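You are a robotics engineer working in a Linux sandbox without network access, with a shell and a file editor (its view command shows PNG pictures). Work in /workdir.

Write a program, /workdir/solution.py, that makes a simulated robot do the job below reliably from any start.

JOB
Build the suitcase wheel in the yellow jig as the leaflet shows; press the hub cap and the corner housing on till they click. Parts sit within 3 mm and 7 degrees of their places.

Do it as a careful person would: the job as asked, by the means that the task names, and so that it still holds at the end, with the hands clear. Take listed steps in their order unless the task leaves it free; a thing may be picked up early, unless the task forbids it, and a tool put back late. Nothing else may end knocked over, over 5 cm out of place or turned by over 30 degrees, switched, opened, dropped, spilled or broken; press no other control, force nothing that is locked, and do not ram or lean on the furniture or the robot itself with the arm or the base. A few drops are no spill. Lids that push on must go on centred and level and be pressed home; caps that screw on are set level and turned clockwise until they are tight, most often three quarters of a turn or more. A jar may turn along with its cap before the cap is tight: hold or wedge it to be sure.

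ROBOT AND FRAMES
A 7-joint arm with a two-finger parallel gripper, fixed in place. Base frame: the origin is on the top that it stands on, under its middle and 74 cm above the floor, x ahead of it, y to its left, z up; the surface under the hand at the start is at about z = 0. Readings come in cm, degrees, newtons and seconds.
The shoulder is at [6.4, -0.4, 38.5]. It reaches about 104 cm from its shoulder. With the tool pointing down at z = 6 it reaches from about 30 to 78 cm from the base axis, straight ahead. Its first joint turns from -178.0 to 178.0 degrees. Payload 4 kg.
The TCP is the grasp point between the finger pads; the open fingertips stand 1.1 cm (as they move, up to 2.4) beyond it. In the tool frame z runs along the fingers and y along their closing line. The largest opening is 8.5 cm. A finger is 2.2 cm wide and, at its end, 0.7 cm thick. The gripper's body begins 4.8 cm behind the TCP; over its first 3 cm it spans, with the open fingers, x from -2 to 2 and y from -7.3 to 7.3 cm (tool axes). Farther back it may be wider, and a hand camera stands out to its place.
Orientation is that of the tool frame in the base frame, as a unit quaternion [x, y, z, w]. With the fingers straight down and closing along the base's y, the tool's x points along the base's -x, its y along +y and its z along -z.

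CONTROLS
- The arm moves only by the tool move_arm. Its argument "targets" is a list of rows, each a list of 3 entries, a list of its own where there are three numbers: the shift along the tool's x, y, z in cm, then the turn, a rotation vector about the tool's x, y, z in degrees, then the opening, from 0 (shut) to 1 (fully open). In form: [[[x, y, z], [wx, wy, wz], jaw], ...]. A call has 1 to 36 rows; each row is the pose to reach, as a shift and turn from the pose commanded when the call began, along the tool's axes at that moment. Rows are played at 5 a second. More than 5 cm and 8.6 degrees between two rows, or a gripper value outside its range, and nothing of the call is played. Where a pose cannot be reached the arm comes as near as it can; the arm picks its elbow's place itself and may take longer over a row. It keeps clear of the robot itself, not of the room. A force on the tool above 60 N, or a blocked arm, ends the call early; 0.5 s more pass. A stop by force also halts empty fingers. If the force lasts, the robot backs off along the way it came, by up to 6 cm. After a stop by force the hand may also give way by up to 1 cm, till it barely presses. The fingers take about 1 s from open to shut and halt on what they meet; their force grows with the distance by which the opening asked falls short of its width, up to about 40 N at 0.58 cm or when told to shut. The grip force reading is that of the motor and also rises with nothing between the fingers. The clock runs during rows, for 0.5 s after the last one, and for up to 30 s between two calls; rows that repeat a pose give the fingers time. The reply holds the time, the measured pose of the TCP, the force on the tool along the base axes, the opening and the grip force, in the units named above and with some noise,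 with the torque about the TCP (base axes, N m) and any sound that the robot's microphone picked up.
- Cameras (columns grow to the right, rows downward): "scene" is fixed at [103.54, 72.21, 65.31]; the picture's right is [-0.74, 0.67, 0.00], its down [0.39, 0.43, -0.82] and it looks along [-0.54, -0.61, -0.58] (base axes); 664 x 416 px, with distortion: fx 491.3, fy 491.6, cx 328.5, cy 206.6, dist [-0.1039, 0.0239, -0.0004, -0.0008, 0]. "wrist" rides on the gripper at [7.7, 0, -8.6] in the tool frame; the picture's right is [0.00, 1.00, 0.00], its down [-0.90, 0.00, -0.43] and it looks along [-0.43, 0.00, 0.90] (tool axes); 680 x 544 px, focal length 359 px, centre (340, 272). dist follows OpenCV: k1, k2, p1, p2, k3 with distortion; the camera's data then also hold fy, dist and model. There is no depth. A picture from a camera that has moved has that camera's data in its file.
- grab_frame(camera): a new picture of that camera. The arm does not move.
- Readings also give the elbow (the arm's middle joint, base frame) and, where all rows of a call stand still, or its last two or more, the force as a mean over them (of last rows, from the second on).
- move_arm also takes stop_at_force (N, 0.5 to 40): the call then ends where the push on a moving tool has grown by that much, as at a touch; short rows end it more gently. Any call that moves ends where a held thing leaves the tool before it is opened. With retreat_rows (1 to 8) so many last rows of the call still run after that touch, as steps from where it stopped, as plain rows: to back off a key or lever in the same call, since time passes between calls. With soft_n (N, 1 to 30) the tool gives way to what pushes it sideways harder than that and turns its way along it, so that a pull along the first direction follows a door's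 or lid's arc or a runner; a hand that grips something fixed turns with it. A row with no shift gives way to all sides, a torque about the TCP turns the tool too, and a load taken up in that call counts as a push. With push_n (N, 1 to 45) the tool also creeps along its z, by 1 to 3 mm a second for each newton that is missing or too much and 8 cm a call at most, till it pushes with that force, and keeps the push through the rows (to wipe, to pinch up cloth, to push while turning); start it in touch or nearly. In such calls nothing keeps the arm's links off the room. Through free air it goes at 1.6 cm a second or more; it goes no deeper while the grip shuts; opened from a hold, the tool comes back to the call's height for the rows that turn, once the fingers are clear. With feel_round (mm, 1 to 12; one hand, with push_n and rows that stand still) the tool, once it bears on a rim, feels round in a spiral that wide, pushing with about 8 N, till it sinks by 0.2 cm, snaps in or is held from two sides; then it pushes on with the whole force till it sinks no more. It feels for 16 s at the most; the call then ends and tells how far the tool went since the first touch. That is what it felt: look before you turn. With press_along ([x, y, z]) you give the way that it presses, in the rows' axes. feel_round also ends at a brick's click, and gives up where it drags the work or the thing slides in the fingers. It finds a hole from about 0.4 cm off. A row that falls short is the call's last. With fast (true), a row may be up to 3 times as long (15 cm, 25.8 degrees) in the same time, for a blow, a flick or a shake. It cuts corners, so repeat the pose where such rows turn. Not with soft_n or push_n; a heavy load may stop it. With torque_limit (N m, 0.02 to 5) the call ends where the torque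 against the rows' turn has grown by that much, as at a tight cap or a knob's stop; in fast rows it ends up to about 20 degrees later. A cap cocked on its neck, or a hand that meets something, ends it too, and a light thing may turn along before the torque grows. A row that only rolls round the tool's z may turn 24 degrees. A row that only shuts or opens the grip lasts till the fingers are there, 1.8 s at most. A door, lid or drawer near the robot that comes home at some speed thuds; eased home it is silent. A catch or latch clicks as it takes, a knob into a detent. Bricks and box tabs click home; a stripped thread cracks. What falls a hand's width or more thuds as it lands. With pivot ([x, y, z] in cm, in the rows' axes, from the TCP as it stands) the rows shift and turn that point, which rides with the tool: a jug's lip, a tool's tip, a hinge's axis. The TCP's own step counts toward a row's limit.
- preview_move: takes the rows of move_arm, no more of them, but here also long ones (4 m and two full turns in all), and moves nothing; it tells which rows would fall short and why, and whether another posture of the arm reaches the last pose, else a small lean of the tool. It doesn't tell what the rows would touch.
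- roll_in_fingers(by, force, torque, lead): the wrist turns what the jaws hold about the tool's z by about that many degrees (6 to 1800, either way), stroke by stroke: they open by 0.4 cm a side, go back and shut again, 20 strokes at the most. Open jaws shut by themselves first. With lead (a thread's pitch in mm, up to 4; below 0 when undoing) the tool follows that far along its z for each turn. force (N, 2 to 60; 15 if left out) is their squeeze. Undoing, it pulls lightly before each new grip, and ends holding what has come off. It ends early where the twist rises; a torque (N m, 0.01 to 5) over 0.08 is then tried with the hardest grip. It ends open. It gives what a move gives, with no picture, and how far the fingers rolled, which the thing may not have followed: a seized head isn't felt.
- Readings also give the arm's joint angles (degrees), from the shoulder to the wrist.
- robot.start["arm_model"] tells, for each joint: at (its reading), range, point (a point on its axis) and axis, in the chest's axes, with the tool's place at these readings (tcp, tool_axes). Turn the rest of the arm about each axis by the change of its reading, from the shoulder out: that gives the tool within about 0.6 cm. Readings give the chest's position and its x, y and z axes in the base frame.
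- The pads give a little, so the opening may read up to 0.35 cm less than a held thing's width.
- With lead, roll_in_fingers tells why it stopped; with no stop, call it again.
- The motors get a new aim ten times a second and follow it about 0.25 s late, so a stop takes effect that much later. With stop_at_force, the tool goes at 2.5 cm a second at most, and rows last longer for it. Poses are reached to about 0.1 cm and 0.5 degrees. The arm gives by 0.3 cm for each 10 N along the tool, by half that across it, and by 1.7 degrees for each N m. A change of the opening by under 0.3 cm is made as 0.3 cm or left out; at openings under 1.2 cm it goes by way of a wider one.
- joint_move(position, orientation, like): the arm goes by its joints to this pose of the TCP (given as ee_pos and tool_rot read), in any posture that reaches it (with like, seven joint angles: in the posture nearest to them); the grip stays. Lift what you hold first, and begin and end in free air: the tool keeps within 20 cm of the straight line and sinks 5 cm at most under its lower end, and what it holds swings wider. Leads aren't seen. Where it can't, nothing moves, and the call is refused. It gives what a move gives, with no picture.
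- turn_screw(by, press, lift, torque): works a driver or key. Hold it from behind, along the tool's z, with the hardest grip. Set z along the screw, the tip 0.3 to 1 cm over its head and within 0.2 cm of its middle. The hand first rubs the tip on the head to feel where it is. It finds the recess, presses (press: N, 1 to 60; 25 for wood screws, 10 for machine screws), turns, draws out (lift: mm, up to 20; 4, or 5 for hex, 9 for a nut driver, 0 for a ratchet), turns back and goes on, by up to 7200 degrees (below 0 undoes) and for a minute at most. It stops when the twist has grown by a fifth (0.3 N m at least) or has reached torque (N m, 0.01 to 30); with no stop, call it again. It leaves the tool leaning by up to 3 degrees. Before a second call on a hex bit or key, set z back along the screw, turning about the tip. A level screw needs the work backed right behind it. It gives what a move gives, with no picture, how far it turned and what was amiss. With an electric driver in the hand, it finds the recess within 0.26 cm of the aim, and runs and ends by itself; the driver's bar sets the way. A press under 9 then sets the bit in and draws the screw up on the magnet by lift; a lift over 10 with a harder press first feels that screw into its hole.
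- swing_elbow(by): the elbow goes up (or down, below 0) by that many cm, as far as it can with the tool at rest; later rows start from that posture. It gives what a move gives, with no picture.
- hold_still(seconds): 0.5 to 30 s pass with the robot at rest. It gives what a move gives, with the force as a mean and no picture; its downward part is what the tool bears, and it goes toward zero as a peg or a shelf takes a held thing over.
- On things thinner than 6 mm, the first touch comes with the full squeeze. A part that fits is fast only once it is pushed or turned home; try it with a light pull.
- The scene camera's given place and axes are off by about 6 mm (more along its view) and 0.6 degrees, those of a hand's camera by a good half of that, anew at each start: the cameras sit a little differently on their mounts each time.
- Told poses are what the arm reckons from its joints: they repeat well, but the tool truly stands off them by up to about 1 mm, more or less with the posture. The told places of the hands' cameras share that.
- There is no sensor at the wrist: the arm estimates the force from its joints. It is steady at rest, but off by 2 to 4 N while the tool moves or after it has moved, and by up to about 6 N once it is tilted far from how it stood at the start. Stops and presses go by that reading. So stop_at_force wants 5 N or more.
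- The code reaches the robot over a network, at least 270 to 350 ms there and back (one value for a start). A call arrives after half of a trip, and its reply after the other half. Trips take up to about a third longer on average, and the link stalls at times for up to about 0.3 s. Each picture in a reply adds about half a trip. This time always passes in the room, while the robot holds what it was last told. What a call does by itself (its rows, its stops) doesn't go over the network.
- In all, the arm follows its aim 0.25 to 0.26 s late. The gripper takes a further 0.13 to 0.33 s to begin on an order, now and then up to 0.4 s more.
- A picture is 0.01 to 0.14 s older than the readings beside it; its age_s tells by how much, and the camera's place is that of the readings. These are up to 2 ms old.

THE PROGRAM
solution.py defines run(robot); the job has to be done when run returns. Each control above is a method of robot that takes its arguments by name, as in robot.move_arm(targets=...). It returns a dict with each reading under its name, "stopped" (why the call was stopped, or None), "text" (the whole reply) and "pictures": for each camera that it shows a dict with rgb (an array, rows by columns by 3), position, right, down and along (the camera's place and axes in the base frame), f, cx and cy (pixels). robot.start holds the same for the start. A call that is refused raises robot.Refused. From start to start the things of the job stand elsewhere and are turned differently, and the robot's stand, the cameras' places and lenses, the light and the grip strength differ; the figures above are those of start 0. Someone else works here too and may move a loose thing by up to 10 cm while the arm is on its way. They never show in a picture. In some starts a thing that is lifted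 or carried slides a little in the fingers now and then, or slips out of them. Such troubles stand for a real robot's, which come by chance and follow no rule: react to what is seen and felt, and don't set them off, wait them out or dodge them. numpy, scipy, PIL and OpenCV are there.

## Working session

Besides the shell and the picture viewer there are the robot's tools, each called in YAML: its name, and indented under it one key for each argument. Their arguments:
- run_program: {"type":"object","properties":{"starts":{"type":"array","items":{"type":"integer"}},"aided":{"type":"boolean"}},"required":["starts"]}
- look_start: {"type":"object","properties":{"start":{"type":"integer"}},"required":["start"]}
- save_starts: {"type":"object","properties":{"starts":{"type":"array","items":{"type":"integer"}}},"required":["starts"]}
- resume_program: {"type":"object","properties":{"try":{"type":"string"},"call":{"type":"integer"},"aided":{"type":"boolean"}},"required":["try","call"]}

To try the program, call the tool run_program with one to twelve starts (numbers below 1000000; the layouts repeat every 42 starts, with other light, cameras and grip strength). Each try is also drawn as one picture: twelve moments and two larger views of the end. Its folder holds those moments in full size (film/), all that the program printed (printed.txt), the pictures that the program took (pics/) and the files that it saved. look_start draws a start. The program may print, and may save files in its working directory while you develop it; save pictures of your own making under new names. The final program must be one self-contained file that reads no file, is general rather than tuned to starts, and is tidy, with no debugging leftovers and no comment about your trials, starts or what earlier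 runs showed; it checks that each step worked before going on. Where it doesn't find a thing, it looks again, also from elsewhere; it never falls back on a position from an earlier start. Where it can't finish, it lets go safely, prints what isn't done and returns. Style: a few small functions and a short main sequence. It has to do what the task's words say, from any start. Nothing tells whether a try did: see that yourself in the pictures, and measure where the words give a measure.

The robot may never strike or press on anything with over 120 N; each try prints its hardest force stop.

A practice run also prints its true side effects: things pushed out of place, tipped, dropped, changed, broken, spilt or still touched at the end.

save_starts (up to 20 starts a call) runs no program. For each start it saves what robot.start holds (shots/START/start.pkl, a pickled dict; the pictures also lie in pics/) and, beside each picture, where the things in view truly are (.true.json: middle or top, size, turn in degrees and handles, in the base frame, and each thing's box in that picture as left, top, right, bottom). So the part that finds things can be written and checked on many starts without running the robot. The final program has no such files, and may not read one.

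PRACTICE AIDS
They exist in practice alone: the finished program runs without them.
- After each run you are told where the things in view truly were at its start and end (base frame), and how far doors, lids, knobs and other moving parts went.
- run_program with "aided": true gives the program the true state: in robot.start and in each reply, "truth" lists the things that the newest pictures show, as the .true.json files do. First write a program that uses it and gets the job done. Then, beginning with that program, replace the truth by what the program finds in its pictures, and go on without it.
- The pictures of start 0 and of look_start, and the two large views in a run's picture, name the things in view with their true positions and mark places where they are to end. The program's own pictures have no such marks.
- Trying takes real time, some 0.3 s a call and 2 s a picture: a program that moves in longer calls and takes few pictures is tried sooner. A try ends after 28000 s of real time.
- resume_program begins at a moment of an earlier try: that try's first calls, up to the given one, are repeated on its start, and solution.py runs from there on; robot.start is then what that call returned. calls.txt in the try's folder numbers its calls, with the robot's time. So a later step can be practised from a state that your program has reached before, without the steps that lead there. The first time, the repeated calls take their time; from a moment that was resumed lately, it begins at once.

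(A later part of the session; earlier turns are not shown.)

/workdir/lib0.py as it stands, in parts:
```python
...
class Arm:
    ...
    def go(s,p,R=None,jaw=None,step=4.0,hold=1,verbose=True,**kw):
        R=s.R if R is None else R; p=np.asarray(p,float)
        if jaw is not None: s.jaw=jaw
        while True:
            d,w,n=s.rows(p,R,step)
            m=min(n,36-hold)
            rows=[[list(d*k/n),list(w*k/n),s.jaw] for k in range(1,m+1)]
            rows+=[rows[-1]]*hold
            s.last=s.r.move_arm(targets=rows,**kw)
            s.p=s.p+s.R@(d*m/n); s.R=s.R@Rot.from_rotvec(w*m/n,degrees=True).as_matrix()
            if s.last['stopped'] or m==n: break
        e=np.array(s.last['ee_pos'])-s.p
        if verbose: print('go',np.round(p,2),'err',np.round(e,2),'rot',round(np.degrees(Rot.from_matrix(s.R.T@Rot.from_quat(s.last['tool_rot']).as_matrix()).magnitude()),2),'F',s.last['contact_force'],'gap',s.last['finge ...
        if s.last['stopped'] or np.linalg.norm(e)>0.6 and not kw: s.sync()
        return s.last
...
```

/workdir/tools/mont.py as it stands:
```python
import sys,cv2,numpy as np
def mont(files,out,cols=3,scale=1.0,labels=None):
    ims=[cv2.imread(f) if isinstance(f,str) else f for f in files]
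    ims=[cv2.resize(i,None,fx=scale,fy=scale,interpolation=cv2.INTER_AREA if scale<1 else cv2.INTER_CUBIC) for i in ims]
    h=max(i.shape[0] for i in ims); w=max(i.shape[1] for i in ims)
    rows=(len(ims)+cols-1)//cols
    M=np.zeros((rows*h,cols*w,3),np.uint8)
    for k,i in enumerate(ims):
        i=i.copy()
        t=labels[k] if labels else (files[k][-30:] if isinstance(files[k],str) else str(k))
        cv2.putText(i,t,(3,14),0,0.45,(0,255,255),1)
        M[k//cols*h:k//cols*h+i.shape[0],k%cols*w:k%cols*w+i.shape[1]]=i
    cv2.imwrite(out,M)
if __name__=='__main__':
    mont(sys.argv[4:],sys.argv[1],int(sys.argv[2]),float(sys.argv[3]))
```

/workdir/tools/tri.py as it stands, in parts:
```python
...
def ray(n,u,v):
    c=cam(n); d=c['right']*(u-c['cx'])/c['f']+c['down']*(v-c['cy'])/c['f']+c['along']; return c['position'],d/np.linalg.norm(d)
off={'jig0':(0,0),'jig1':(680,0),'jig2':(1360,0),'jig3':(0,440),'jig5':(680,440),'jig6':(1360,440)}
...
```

View /workdir/view/a.png

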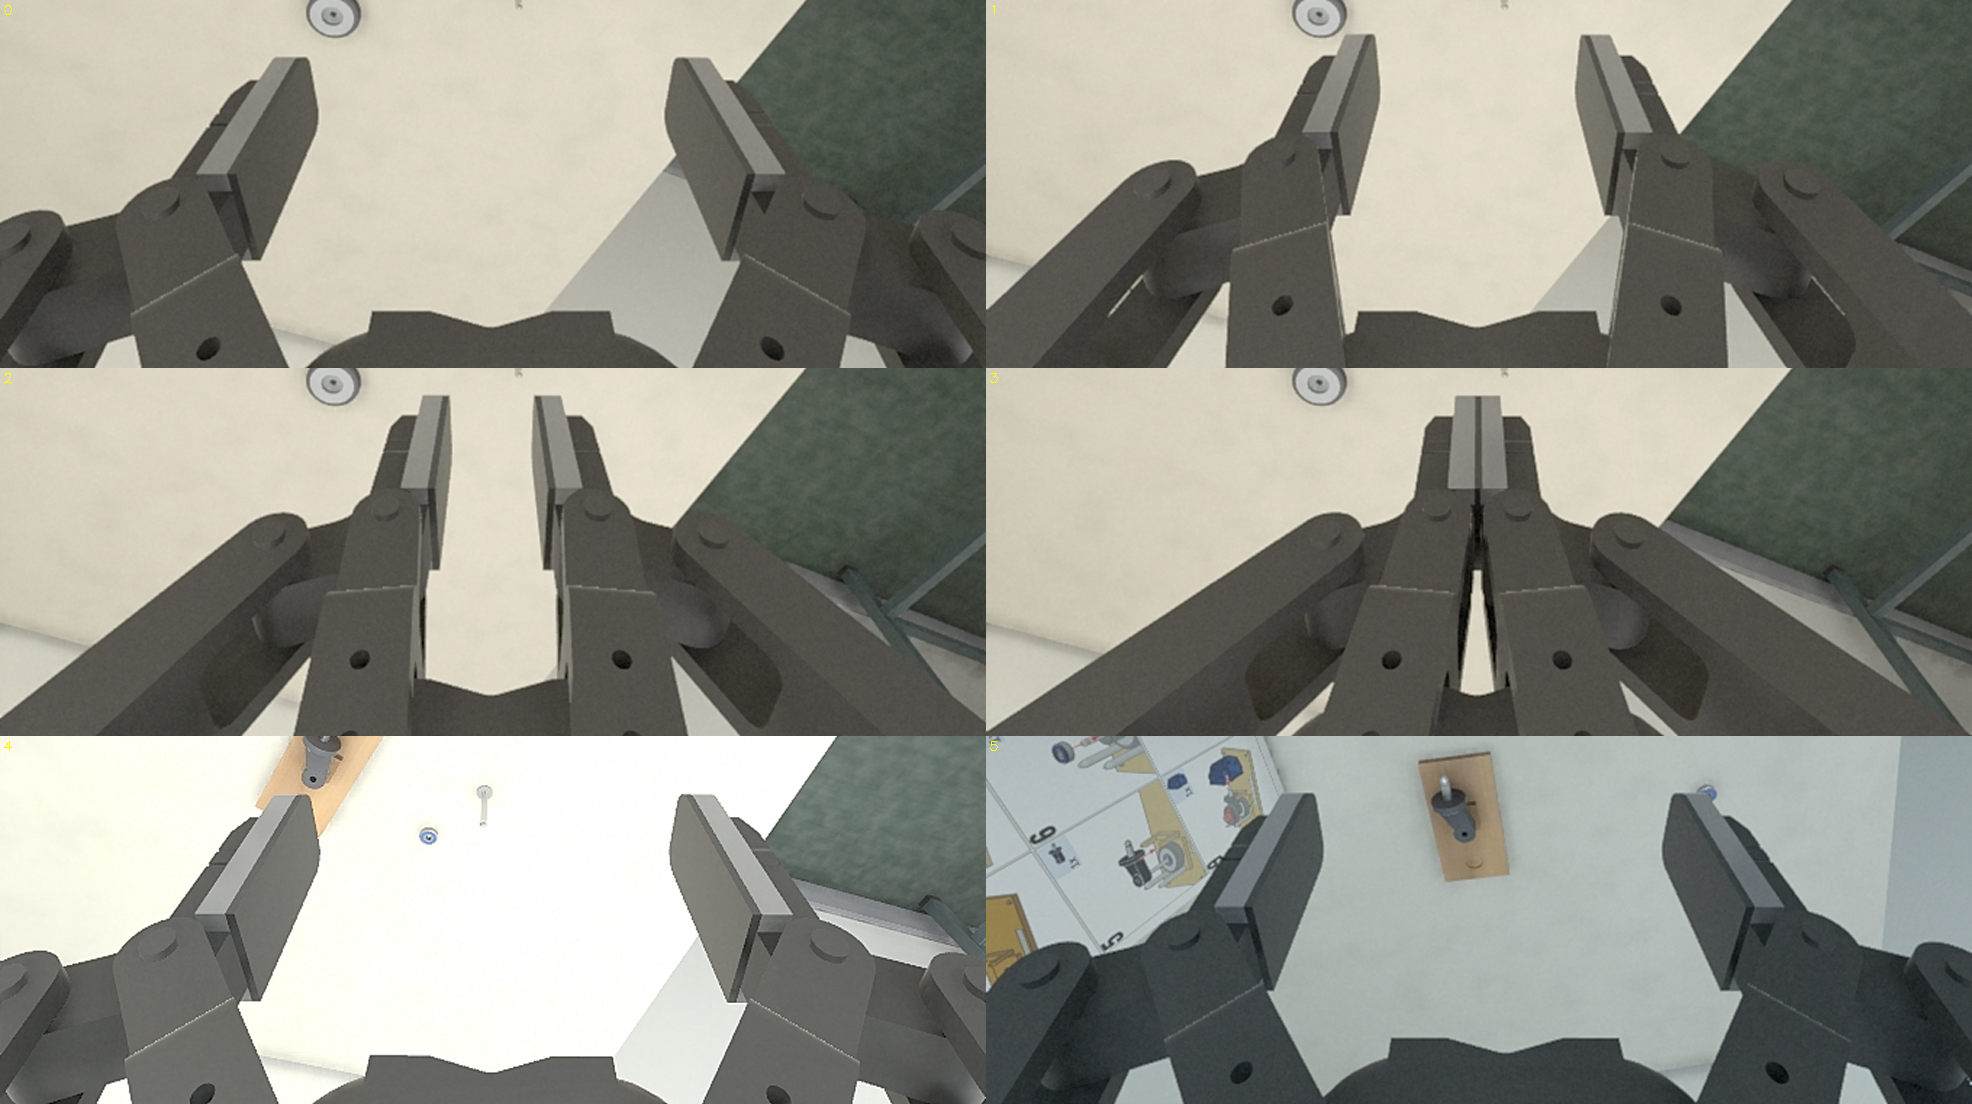

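```bash
mkdir -p /workdir/src; cd /workdir; cat > src/a_geom.py <<'E'
import cv2
import numpy as np
from scipy.ndimage import gaussian_filter1d
from scipy.spatial.transform import Rotation

# ---------------------------------------------------------------- poses (4 x 4, cm and degrees)


def pose(x=0.0, y=0.0, z=0.0, rx=0.0, ry=0.0, rz=0.0):
    """A shift and a rotation vector as one matrix."""
    matrix = np.eye(4)
    matrix[:3, :3] = cv2.Rodrigues(np.radians([rx, ry, rz]))[0]
    matrix[:3, 3] = x, y, z
    return matrix


def coordinates(matrix):
    """The six arguments of pose() that give this matrix."""
    return np.r_[matrix[:3, 3], Rotation.from_matrix(matrix[:3, :3]).as_rotvec(degrees=True)]


def apply(matrix, points):
    return np.asarray(points, float) @ matrix[:3, :3].T + matrix[:3, 3]


inv = np.linalg.inv
norm = np.linalg.norm


def yaw_of(matrix):
    return np.degrees(np.arctan2(matrix[1, 0], matrix[0, 0]))


def lean_of(matrix):
    """How far the z axis is from pointing straight up."""
    return np.degrees(np.arccos(np.clip(matrix[2, 2], -1, 1)))


def wrap(angle):
    return (angle + 180) % 360 - 180


# ---------------------------------------------------------------- shapes


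class Prism:
    """A convex outline drawn out from low to high along an axis; with low == high, a mere marking."""

    def __init__(self, outline, low, high, axis=2, edged=True):
        self.outline, self.low, self.high, self.edged = np.array(outline, float), low, high, edged
        self.axes = np.roll(np.eye(3), -1 - axis, 0)
        side = np.roll(self.outline, -1, 0) - self.outline
        outward = np.c_[side[:, 1], -side[:, 0]] / norm(side, axis=1)[:, None]
        self.normals = np.vstack([outward @ self.axes[:2], self.axes[2], -self.axes[2]])
        self.offsets = np.r_[(outward * self.outline).sum(1), high, -low]

    def distance(self, points):
        return (points @ self.normals.T - self.offsets).max(-1)

    def hides(self, points, eye):
        """Whether the solid stands between each point and the eye."""
        rate = (eye - points) @ self.normals.T + 1e-12
        cross = (self.offsets - 0.02 - points @ self.normals.T) / rate
        enter = np.where(rate < 0, cross, 0).max(1)
        return enter < np.where(rate > 0, cross, 1).min(1)

    def segments(self, eye):
        low, high = (np.c_[self.outline, np.full(len(self.outline), h)] for h in (self.low, self.high))
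        rims = [(high, np.roll(high, -1, 0))]
        return rims + [(low, np.roll(low, -1, 0)), (low, high)] if self.high > self.low else rims

    def edges(self, eye, step):
        """Points along the edges, with the edges' directions."""
        points, tangents = [np.zeros((0, 3))], [np.zeros((0, 3))]
        for starts, ends in self.segments(self.axes @ eye):
            for start, end in zip(starts, ends):
                count = int(norm(end - start) / step)
                points.append(start + np.outer((np.arange(count) + 1) / (count + 1), end - start))
                tangents.append(np.tile(end - start, (count, 1)))
        return np.vstack(points) @ self.axes, np.vstack(tangents) @ self.axes


class Drum(Prism):
    """A cylinder; with low == high, a circle on a face."""

    def __init__(self, radius, low, high, at=(0, 0), axis=2, edged=True):
        self.radius, self.at = radius, np.array(at, float)
        super().__init__(self.at + radius * circle(16), low, high, axis, edged)

    def segments(self, eye):
        toward = eye[:2] - self.at
        spread = np.arccos(min(1, self.radius / norm(toward)))
        angles = np.arctan2(toward[1], toward[0]) + np.array([-spread, spread])
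        flanks = self.at + self.radius * np.c_[np.cos(angles), np.sin(angles)]
        return [(np.c_[flanks, [self.low] * 2], np.c_[flanks, [self.high] * 2])]

    def edges(self, eye, step):
        points, tangents = super().edges(eye, step)
        spokes = circle(max(12, int(6.3 * self.radius / step)))
        for height in {self.low, self.high}:
            points = np.vstack([points, np.c_[self.at + self.radius * spokes, [height] * len(spokes)] @ self.axes])
            tangents = np.vstack([tangents, np.c_[-spokes[:, 1], spokes[:, 0], [0] * len(spokes)] @ self.axes])
        return points, tangents


def circle(count):
    angles = np.arange(count) * 2 * np.pi / count
    return np.c_[np.cos(angles), np.sin(angles)]


def box(x0, x1, y0, y1, z0, z1, edged=True):
    return Prism([(x0, y0), (x1, y0), (x1, y1), (x0, y1)], z0, z1, edged=edged)


def ring(radius, height, at=(0, 0), axis=2):
    return Drum(radius, height, height, at, axis)


def hidden(shapes, points, eye):
    return np.any([shape.hides(points, eye) for shape in shapes if shape.high > shape.low], axis=0)
E
cat > tools/meas.py <<'E'
"""joint fit of dims + poses + mount from edges (development tool)"""
import sys,pickle,glob
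exec(open('/workdir/src/a_geom.py').read())
np.set_printoptions(precision=3,suppress=True,linewidth=200)
CAM=np.eye(4); CAM[:3,:3]=np.array([[0,1,0],[-0.9027,0,-0.4301],[-0.4301,0,0.9027]]).T; CAM[:3,3]=[7.7,0,-8.6]
u_,_,v_=np.linalg.svd(CAM[:3,:3]); CAM[:3,:3]=u_@v_
class Pic:
    def __init__(s,f,use_ee=False):
        d=pickle.load(open(f,'rb')); p=d['pic']; s.d=d
        s.rgb=p['rgb'].astype(np.float32); s.T=np.eye(4); s.T[:3]=np.c_[p['right'],p['down'],p['along'],p['position']]
        u,_,v=np.linalg.svd(s.T[:3,:3]); s.T[:3,:3]=u@v
        if use_ee: s.T[:3,3]=np.array(d['last']['ee_pos'])+s.T[:3,:3]@CAM[:3,:3].T@CAM[:3,3]
        s.f=p['f']; s.c=np.array([p['cx'],p['cy']])-OFF
        s.gap=d['last']['finger_gap'] if 'last' in d else 8.53
    def proj(s,P): return P[:,:2]/P[:,2:]*s.f+s.c
OFF=0.5
def tipz(g): return 1.1+np.sqrt(5.749**2-(g/2-0.57)**2)-4.4
def fingers_block(g):
    t=tipz(g); out=[]
    for sg in (-1,1):
        a,b=sorted((sg*(g/2-.1),sg*(g/2+1.6))); out.append(box(-1.2,1.2,a,b,t-3.9,t+.1,False))
        a,b=sorted((sg*(min(g/2,1.5)-.1),sg*9)); out.append(box(-2,2,a,b,-9,t-3.9,False))
    out.append(box(-3.2,3.2,-4,4,-12,-6,False))
    return out
def samples(shapes,eye,step):
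    E=[s.edges(eye,step) for s in shapes if s.edged]
    return np.vstack([e[0] for e in E]),np.vstack([e[1] for e in E])
def match(pic,uv,n,reach):
    offs=np.arange(-reach-3,reach+3.01,0.5); t=np.c_[-n[:,1],n[:,0]]
    prof=0
    for a in (-1,0,1):
        xy=((uv+a*t)[:,None]+offs[None,:,None]*n[:,None]).astype(np.float32)
        prof=prof+cv2.remap(pic.rgb,xy[...,0],xy[...,1],cv2.INTER_CUBIC,borderMode=cv2.BORDER_REPLICATE)/3
    g=norm(gaussian_filter1d(prof,1.4,axis=1,order=1),axis=2)*2
    peak=(g[:,1:-1]>=g[:,2:])&(g[:,1:-1]>g[:,:-2])&(np.abs(offs[1:-1])<=reach)
    sc=np.where(peak,np.sqrt(g[:,1:-1])*np.exp(-.5*(offs[1:-1]/(0.7*reach))**2),0)
    k=sc.argmax(1)+1; i=np.arange(len(k)); a,b,c=g[i,k-1],g[i,k],g[i,k+1]
    return offs[k]+0.25*(a-c)/np.minimum(a-2*b+c,-1e-6), np.where(sc.max(1)>0,b,0)
def joint(par,sig,scene,reaches=(8,6,4,3,2,2,2),step=0.25,draw=None,verbose=True):
    """par: dict name->value; sig: name->sigma (free ones); scene(par)-> list of (pic, shapes, T_cam_obj, T_cam_tool or None)"""
    names=list(sig); x0=np.array([par[n] for n in names]); S=np.array([sig[n] for n in names]); x=x0.copy()
    def P(x): return {**par,**dict(zip(names,x))}
    import builtins
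    for reach in reaches:
        sc=scene(P(x)); data=[]
        for pic,shapes,T,Tt in sc:
            eye=inv(T)[:3,3]; p,t=samples(shapes,eye,step); pc=apply(T,p)
            ok=~hidden(shapes,p,eye)&(pc[:,2]>1)
            if Tt is not None: ok&=~hidden(fingers_block(pic.gap),apply(inv(Tt),pc),inv(Tt)[:3,3])
            uv=pic.proj(pc); ok&=(uv>3).all(1)&(uv<[676,540]).all(1)
            d=pic.proj(apply(T,p+1e-3*t))-uv; n=np.c_[-d[:,1],d[:,0]]/(norm(d,axis=1)[:,None]+1e-12)
            o,g=match(pic,uv[ok],n[ok],reach)
            w=np.clip((g-3)/10,0,1)/(1+(o/(0.3*reach))**2)
            data.append((p,ok,uv[ok],n[ok],o,w,g))
        def res(x):
            r=[]
            for (pic,shapes,T,Tt),(p0,ok,uv,n,o,w,g) in zip(scene(P(x)),data):
                p,_=samples(shapes,inv(T)[:3,3],step)
                if len(p)!=len(p0): return None
                r.append((((pic.proj(apply(T,p[ok]))-uv)*n).sum(1)-o)*np.sqrt(w)/1.0)
            return np.concatenate(r+[(x-x0)/S])
        r0=res(x); J=[]
        for k in range(len(x)):
            for h in (1e-4,-1e-4):
                xx=x.copy(); xx[k]+=h; r=res(xx)
                if r is not None: break
            J.append((r-r0)/h)
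        J=np.array(J).T; H=inv(J.T@J); x=x-H@J.T@r0
    W=np.concatenate([d[5] for d in data]); O=np.concatenate([d[4] for d in data])
    if verbose:
        print('rms',np.sqrt((W*O**2).sum()/W.sum()).round(3),'w',W.mean().round(2))
        print(' '.join(f'{n}={v:.3f}({s:.3f})' for n,v,s in zip(names,x,np.sqrt(np.diag(H))) if verbose==2 or '.' not in n))
    if draw is not None:
        for (pic,*_),(p0,ok,uv,n,o,w,g) in zip(sc,data):
            lo=np.maximum(uv.min(0)-10,0).astype(int); hi=(uv.max(0)+10).astype(int); k=max(1,min(5,int(620/(hi-lo).max())))
            im=cv2.resize(((pic.rgb[lo[1]:hi[1],lo[0]:hi[0],::-1]/255)**.7*255).astype(np.uint8),None,fx=k,fy=k,interpolation=cv2.INTER_CUBIC)
            for q,ww in zip(uv,w): cv2.circle(im,tuple(np.round(((q-lo+.5)*k-.5)).astype(int)),1 if k>2 else 0,(0,255,0) if ww>.4 else (0,0,255),-1)
            draw.append(im)
    return P(x)
def p6(par,n): return pose(*[par.get(f'{n}.{k}',0) for k in 'xyzabc'])
def free(par,sig,n,s):
    for k,v in zip('xyzabc',s):
        par.setdefault(f'{n}.{k}',0)
        if v: sig[f'{n}.{k}']=v
def jig(d):
    g=lambda k:d[k]
    z=g('top')
    return [box(g('x0'),g('x1'),-g('y1'),g('y1'),0,z),box(g('px0'),g('px1'),-g('py'),g('py'),z,g('pz')),ring(g('pr'),g('pz')),
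      box(g('lx0'),g('lx1'),g('ly0'),g('ly1'),z+.02,z+.02)]+[ring(g('sr'),g('sz'),(x,y)) for x in (g('sx0'),g('sx1')) for y in (-g('sy'),g('sy'))]+\
      [Drum(g('qr'),g('pz'),g('qz'),(g('qx'),y)) for y in (-g('qy'),g('qy'))]+[ring(g('qr2'),g('qz2'),(g('qx'),y)) for y in (-g('qy'),g('qy'))]+\
      [box(g('cx0'),g('cx1'),g('cy')+a,g('cy')+b,z,g('cz')) for a,b in ((-g('co'),-g('ci')),(g('ci'),g('co')))]+[box(g('cx0'),g('cx1'),g('cy')-g('ci'),g('cy')+g('ci'),z,g('cb'))]
JD=dict(top=.8,x0=-5.8,x1=13.2,y1=5.35,px0=-2.9,px1=2.65,py=2.7,pz=1.4,pr=.85,lx0=-.2,lx1=7.1,ly0=-5,ly1=-3.6,sr=.4,sz=.85,sx0=-4.9,sx1=12.25,sy=4.4,qr=.4,qz=5.5,qx=-2.37,qy=1.65,qr2=.2,qz2=6.1,cx0=2.95,cx1=3.6,cy=.95,ci=1.75,co=2.4,cz=3.5,cb=1.6)
def grip(d,g):
    t=tipz(g)+d['dz']; g=g+d['dg']
    return [box(-d['w'],d['w'],*sorted((s*g/2,s*(g/2+d['th']))),t-d['len'],t) for s in (-1,1)]
E
cat > tools/m1.py <<'E'
exec(open('/workdir/tools/meas.py').read())
sys.path.append('/workdir/tools'); from mont import mont
pics=[Pic(f'/workdir/runs/005_start1/x_jig{k}.pkl') for k in range(7)]+[Pic(f'/workdir/runs/006_start1/x_jig{k}.pkl') for k in range(7)]
par=dict(JD); sig={}; free(par,sig,'m',[.5]*3+[1]*3); free(par,sig,'j',[1,1,.1,.1,.1,3])
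J0=pose(55.89,21.92,0,0,0,180)
def scene(p): return [(q,jig(p),inv(q.T@p6(p,'m'))@J0@p6(p,'j'),inv(CAM@p6(p,'m'))) for q in pics]
par=joint(par,sig,scene,(10,6,4),verbose=2,step=.4)
for k in range(len(pics)): free(par,sig,f'v{k}',[.03]*3+[.05]*3)
sig.update({k:.2 for k in JD})
def scene(p):
    sh=jig(p); return [(q,sh,inv(q.T@p6(p,'m')@p6(p,f'v{k}'))@J0@p6(p,'j'),inv(CAM@p6(p,'m'))) for k,q in enumerate(pics)]
D=[]
par=joint(par,sig,scene,(4,3,2,2),draw=D,step=.4)
print(coordinates(p6(par,'m')),coordinates(p6(par,'j')))
for k in range(len(pics)): print(coordinates(p6(par,f'v{k}')))
pickle.dump(par,open('/workdir/view/m1.pkl','wb'))
mont([D[k] for k in (0,2,3,6)],'/workdir/view/a.png',2,1.6)
E
time python3 tools/m1.py
```

```text
Traceback (most recent call last):
  File "/workdir/tools/m1.py", line 7, in <module>
    par=joint(par,sig,scene,(10,6,4),verbose=2,step=.4)
  File "<string>", line 68, in joint
numpy.linalg.LinAlgError: Singular matrix

real	0m0.778s
user	0m0.853s
sys	0m0.076s
```

View /workdir/view/a.png

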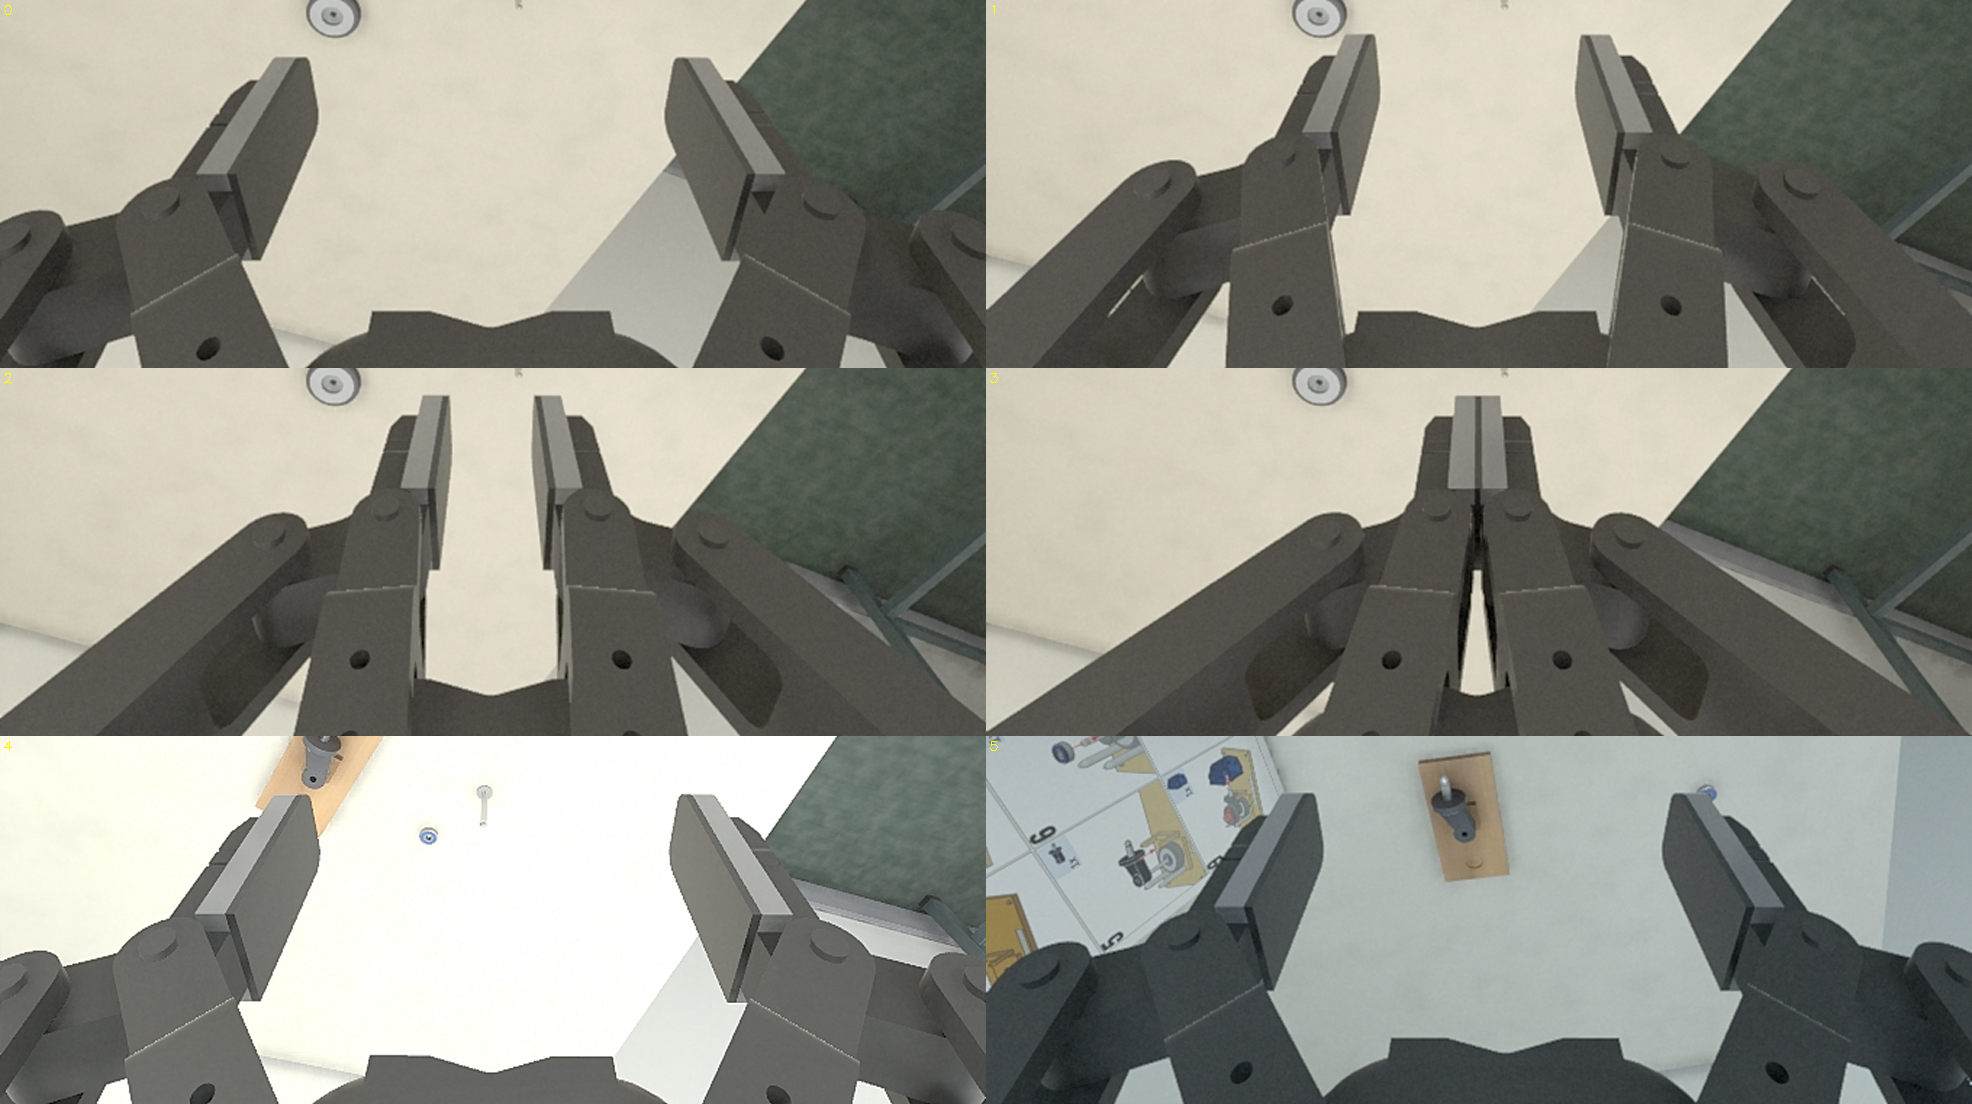

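```bash
cd /workdir; sed -i 's|return offs\[k\]+0.25\*(a-c)/np.minimum(a-2\*b+c,-1e-6), np.where(sc.max(1)>0,b,0)|return offs[k]+np.clip(0.25*(a-c)/np.minimum(a-2*b+c,-1e-6),-.3,.3), np.where(sc.max(1)>0,b,0)|' tools/meas.py; sed -i 's|x=x0.copy()$|x=x0.astype(float)|' tools/meas.py; time python3 tools/m1.py
```

```text
rms 0.617 w 0.75
m.x=0.031(0.007) m.y=-0.047(0.008) m.z=-0.022(0.004) m.a=0.040(0.020) m.b=-0.012(0.018) m.c=-0.064(0.034) j.x=-0.026(0.002) j.y=-0.064(0.002) j.z=-0.009(0.003) j.a=-0.047(0.026) j.b=-0.027(0.021) j.c=0.079(0.036)Traceback (most recent call last):
  File "/workdir/tools/m1.py", line 13, in <module>
    par=joint(par,sig,scene,(4,3,2,2),draw=D,step=.4)
  File "<string>", line 67, in joint
TypeError: unsupported operand type(s) for -: 'NoneType' and 'float'

real	0m3.769s
user	0m4.237s
sys	0m0.044s
```

```bash
cd /workdir; sed -i 's/step=.4)/step=.4137)/' tools/m1.py; time python3 tools/m1.py
```

```text
rms 0.619 w 0.75
m.x=0.031(0.007) m.y=-0.047(0.008) m.z=-0.023(0.004) m.a=0.040(0.020) m.b=-0.011(0.019) m.c=-0.074(0.035) j.x=-0.026(0.002) j.y=-0.065(0.002) j.z=-0.009(0.004) j.a=-0.043(0.027) j.b=-0.034(0.022) j.c=0.091(0.036)
rms 0.278 w 0.77
top=0.742(0.009) x0=-5.942(0.018) x1=13.416(0.036) y1=5.452(0.014) px0=-2.981(0.014) px1=2.667(0.011) py=2.768(0.008) pz=1.353(0.011) pr=0.850(0.006) lx0=-0.271(0.013) lx1=7.226(0.022) ly0=-5.078(0.014) ly1=-3.663(0.010) sr=0.369(0.003) sz=0.863(0.011) sx0=-4.969(0.017) sx1=12.441(0.034) sy=4.479(0.012) qr=0.388(0.002) qz=5.564(0.022) qx=-2.429(0.011) qy=1.694(0.005) qr2=0.199(0.003) qz2=6.147(0.019) cx0=2.993(0.012) cx1=3.663(0.013) cy=1.000(0.005) ci=1.768(0.007) co=2.538(0.009) cz=3.673(0.022) cb=1.841(0.017)
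[ 0.029  0.03  -0.384  0.086  0.013 -0.05 ] [-0.061 -0.072  0.031 -0.047 -0.065  0.062]
[ 0.011  0.002 -0.01  -0.009 -0.008  0.005]
[-0.006 -0.014 -0.003  0.018  0.011 -0.027]
[ 0.007  0.005 -0.026 -0.011  0.025 -0.002]
[-0.014  0.011  0.011 -0.009 -0.018  0.011]
[-0.005 -0.007 -0.022 -0.015  0.003 -0.001]
[ 0.007 -0.022  0.01   0.009  0.018 -0.015]
[-0.019  0.003 -0.008  0.019 -0.027 -0.011]
[-0.009  0.003  0.002 -0.001  0.003 -0.008]
[-0.003  0.011 -0.001 -0.009  0.005 -0.028]
[-0.015 -0.007 -0.003  0.015 -0.028  0.001]
[ 0.026  0.012  0.021 -0.012  0.022  0.035]
[-0.001  0.011 -0.019 -0.005 -0.018  0.016]
[-0.003 -0.004  0.018  0.016  0.004  0.02 ]
[ 0.023 -0.003  0.027 -0.005  0.008  0.003]
real	0m13.458s
user	0m14.016s
sys	0m0.080s
```

View /workdir/view/a.png

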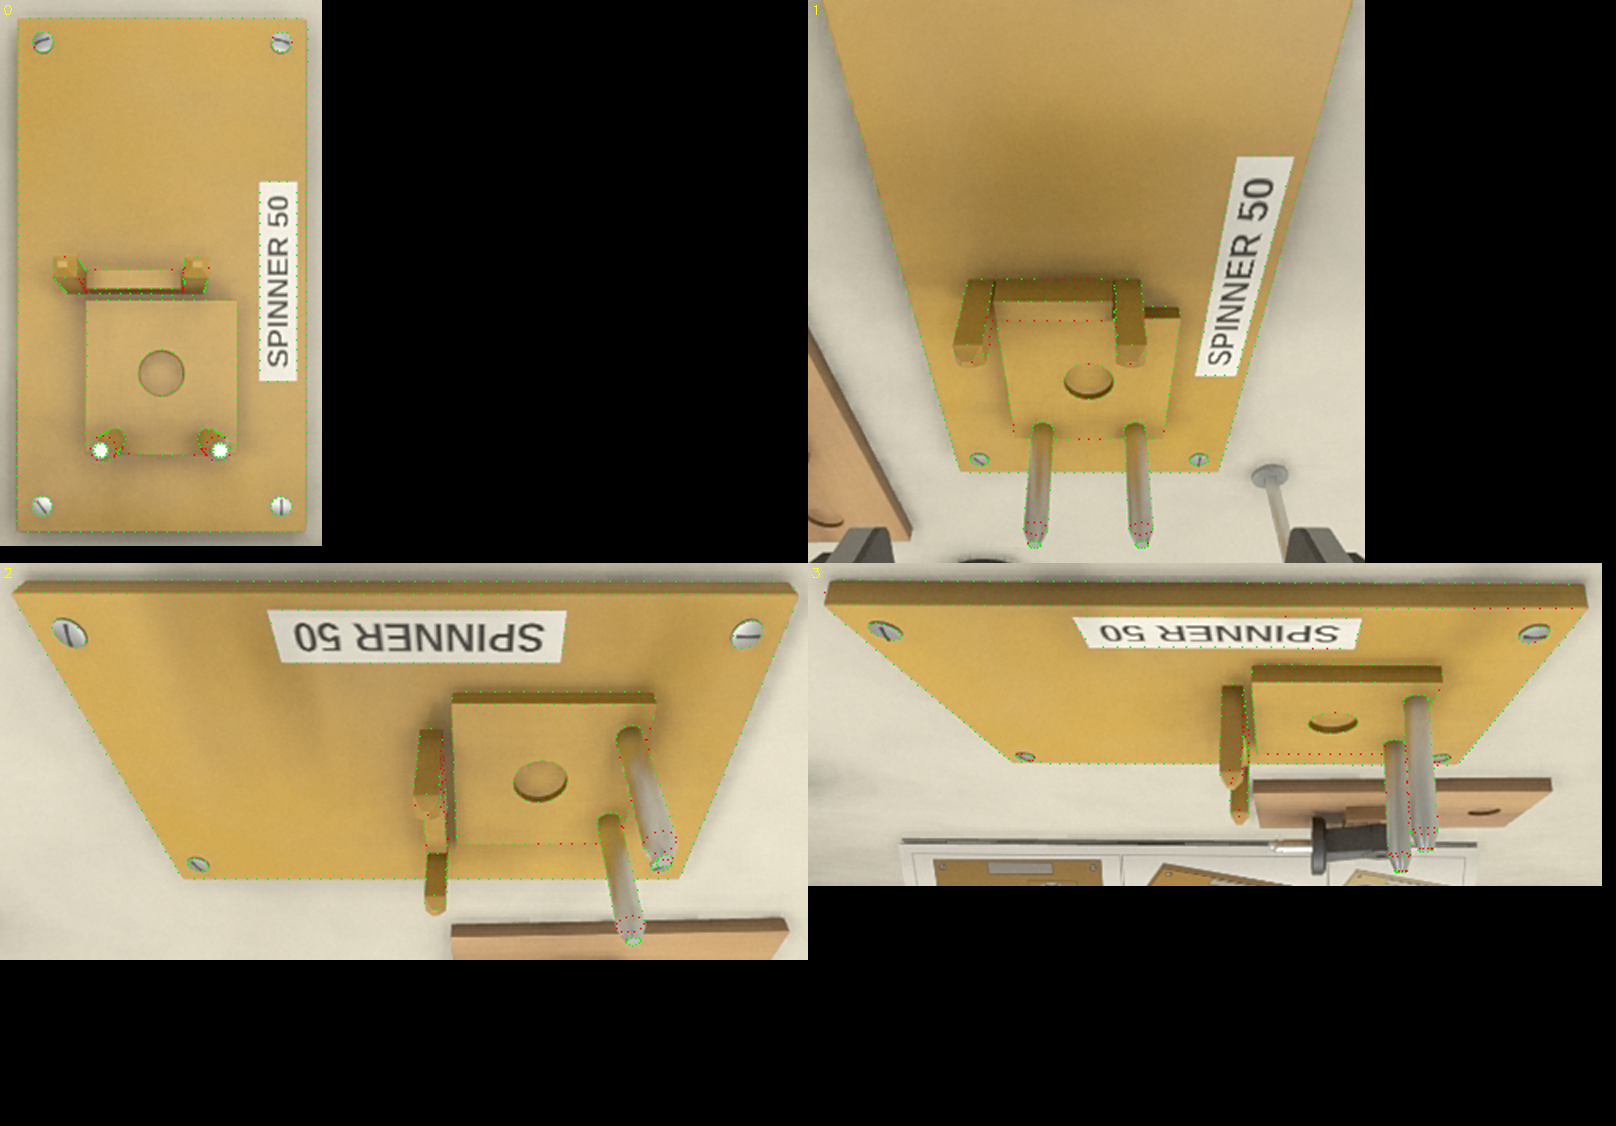

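```bash
cd /workdir; cat > tools/col.py <<'E'
exec(open('/workdir/src/a_geom.py').read())
import pickle,json
np.set_printoptions(precision=2,suppress=True,linewidth=200)
def proj(p,P):
    R=np.c_[p['right'],p['down'],p['along']]; q=(np.array(P,float).reshape(-1,3)-p['position'])@R
    K=np.array([[p['f'],0,p['cx']-.5],[0,p.get('fy',p['f']),p['cy']-.5],[0,0,1]])
    return cv2.projectPoints(q,np.zeros(3),np.zeros(3),K,p.get('dist',np.zeros(5)))[0][:,0]
rows=[];J={}
for s in range(32):
    d=pickle.load(open(f'/workdir/shots/{s}/start.pkl','rb')); p=d['pictures']['scene']; im=p['rgb'].astype(np.float32)
    th=json.load(open(f'/workdir/shots/{s}/pics/000_scene.true.json'))['things']
    c=np.mean([t['centre'] for t in th if 'leaf' not in t['name']],0)
    g=np.mgrid[-25:25,-25:25].reshape(2,-1).T+c[:2]; uv=proj(p,np.c_[g,0*g[:,0]]).astype(int); uv=uv[(uv>=0).all(1)&(uv<[664,416]).all(1)]
    tab=np.median(im[uv[:,1],uv[:,0]],0); n=im/tab
    m=((n[...,2]<.6*n[...,0])&(n[...,1]>.72*n[...,0])&(n[...,0]>.5)).astype(np.uint8)
    k,lab,st,cen=cv2.connectedComponentsWithStats(m); k=1+np.argmax(st[1:,4]); y=np.median(n[lab==k],0)
    out=f'{s:2d} tab {tab} jig {y} {y[1]/y[0]:.2f} {y[2]/y[0]:.2f}'
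    for t in th:
        if t['name'] in('hub cap','corner housing','wheel fork'):
            b=t['box']; q=n[b[1]:b[3],b[0]:b[2]].reshape(-1,3)
            if t['name']=='wheel fork':
                q=n[b[1]-6:b[3]+6,b[0]-6:b[2]+6].reshape(-1,3); q=q[q[:,2]<.75*q[:,0]]; v=np.median(q,0); out+=f' board {v[0]:.2f} {v[1]/v[0]:.2f} {v[2]/v[0]:.2f}'
            else:
                q=q[np.ptp(q,axis=1)>.6*np.ptp(q,axis=1).max()]; out+=f" {t['name'][-3:]} {np.median(q,0)}"
    if s%2==0 or s==3: print(out)
    cv2.imwrite(f'/tmp/n{s}.png',np.clip(n[...,::-1]*200,0,255).astype(np.uint8))
E
python3 tools/col.py; python3 tools/mont.py view/a.png 4 0.75 $(for i in 20 21 22 23 24 25 26 27 28 29 30 31; do echo /tmp/n$i.png; done)
```

```text
 0 tab [172. 161. 142.] jig [0.94 0.73 0.34] 0.78 0.36 board 0.62 0.77 0.57 cap [0.76 0.27 0.25] ing [0.2  0.31 0.56]
 2 tab [183. 178. 161.] jig [0.92 0.74 0.43] 0.81 0.47 board 0.68 0.77 0.60 cap [0.99 0.48 0.51] ing [0.24 0.35 0.61]
 3 tab [241. 235. 217.] jig [0.98 0.8  0.46] 0.82 0.47 board 0.73 0.80 0.63 cap [0.86 0.34 0.33] ing [0.28 0.4  0.65]
 4 tab [176. 162. 143.] jig [0.95 0.76 0.45] 0.80 0.47 board 0.68 0.77 0.60 cap [0.95 0.42 0.42] ing [0.3  0.38 0.62]
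 6 tab [175. 167. 147.] jig [0.96 0.77 0.45] 0.80 0.47 board 0.71 0.78 0.61 cap [1.03 0.58 0.61] ing [0.21 0.29 0.5 ]
 8 tab [227. 224. 199.] jig [0.96 0.78 0.47] 0.81 0.49 board 0.75 0.79 0.64 cap [1.02 0.6  0.64] ing [0.26 0.36 0.64]
10 tab [205. 184. 156.] jig [0.98 0.78 0.44] 0.80 0.45 board 0.74 0.78 0.62 cap [0.92 0.4  0.38] ing [0.26 0.36 0.58]
12 tab [192. 189. 171.] jig [0.96 0.78 0.46] 0.81 0.48 board 0.69 0.78 0.62 cap [0.96 0.47 0.49] ing [0.25 0.35 0.6 ]
14 tab [191. 186. 170.] jig [0.96 0.78 0.46] 0.81 0.48 board 0.69 0.78 0.60 cap [0.91 0.37 0.36] ing [0.27 0.37 0.62]
16 tab [230. 201. 170.] jig [0.95 0.77 0.44] 0.81 0.46 board 0.67 0.78 0.62 cap [0.87 0.34 0.34] ing [0.23 0.33 0.59]
18 tab [189. 179. 159.] jig [0.97 0.79 0.45] 0.81 0.47 board 0.70 0.79 0.63 cap [0.89 0.33 0.31] ing [0.24 0.35 0.6 ]
20 tab [150. 140. 120.] jig [0.96 0.76 0.41] 0.79 0.43 board 0.68 0.79 0.61 cap [0.93 0.32 0.31] ing [0.23 0.34 0.6 ]
22 tab [166. 158. 137.] jig [0.95 0.73 0.33] 0.77 0.35 board 0.69 0.76 0.56 cap [0.9  0.36 0.35] ing [0.1  0.2  0.42]
24 tab [157. 143. 120.] jig [0.96 0.77 0.44] 0.80 0.46 board 0.66 0.78 0.60 cap [0.93 0.39 0.39] ing [0.26 0.36 0.62]
26 tab [191. 176. 150.] jig [0.93 0.75 0.44] 0.80 0.47 board 0.70 0.78 0.59 cap [0.86 0.41 0.42] ing [0.32 0.41 0.65]
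28 tab [172. 172. 159.] jig [0.93 0.74 0.4 ] 0.80 0.43 board 0.65 0.76 0.59 cap [0.85 0.33 0.33] ing [0.19 0.3  0.55]
30 tab [180. 180. 160.] jig [0.93 0.75 0.41] 0.80 0.44 board 0.69 0.79 0.64 cap [0.85 0.29 0.29] ing [0.19 0.31 0.56]
```

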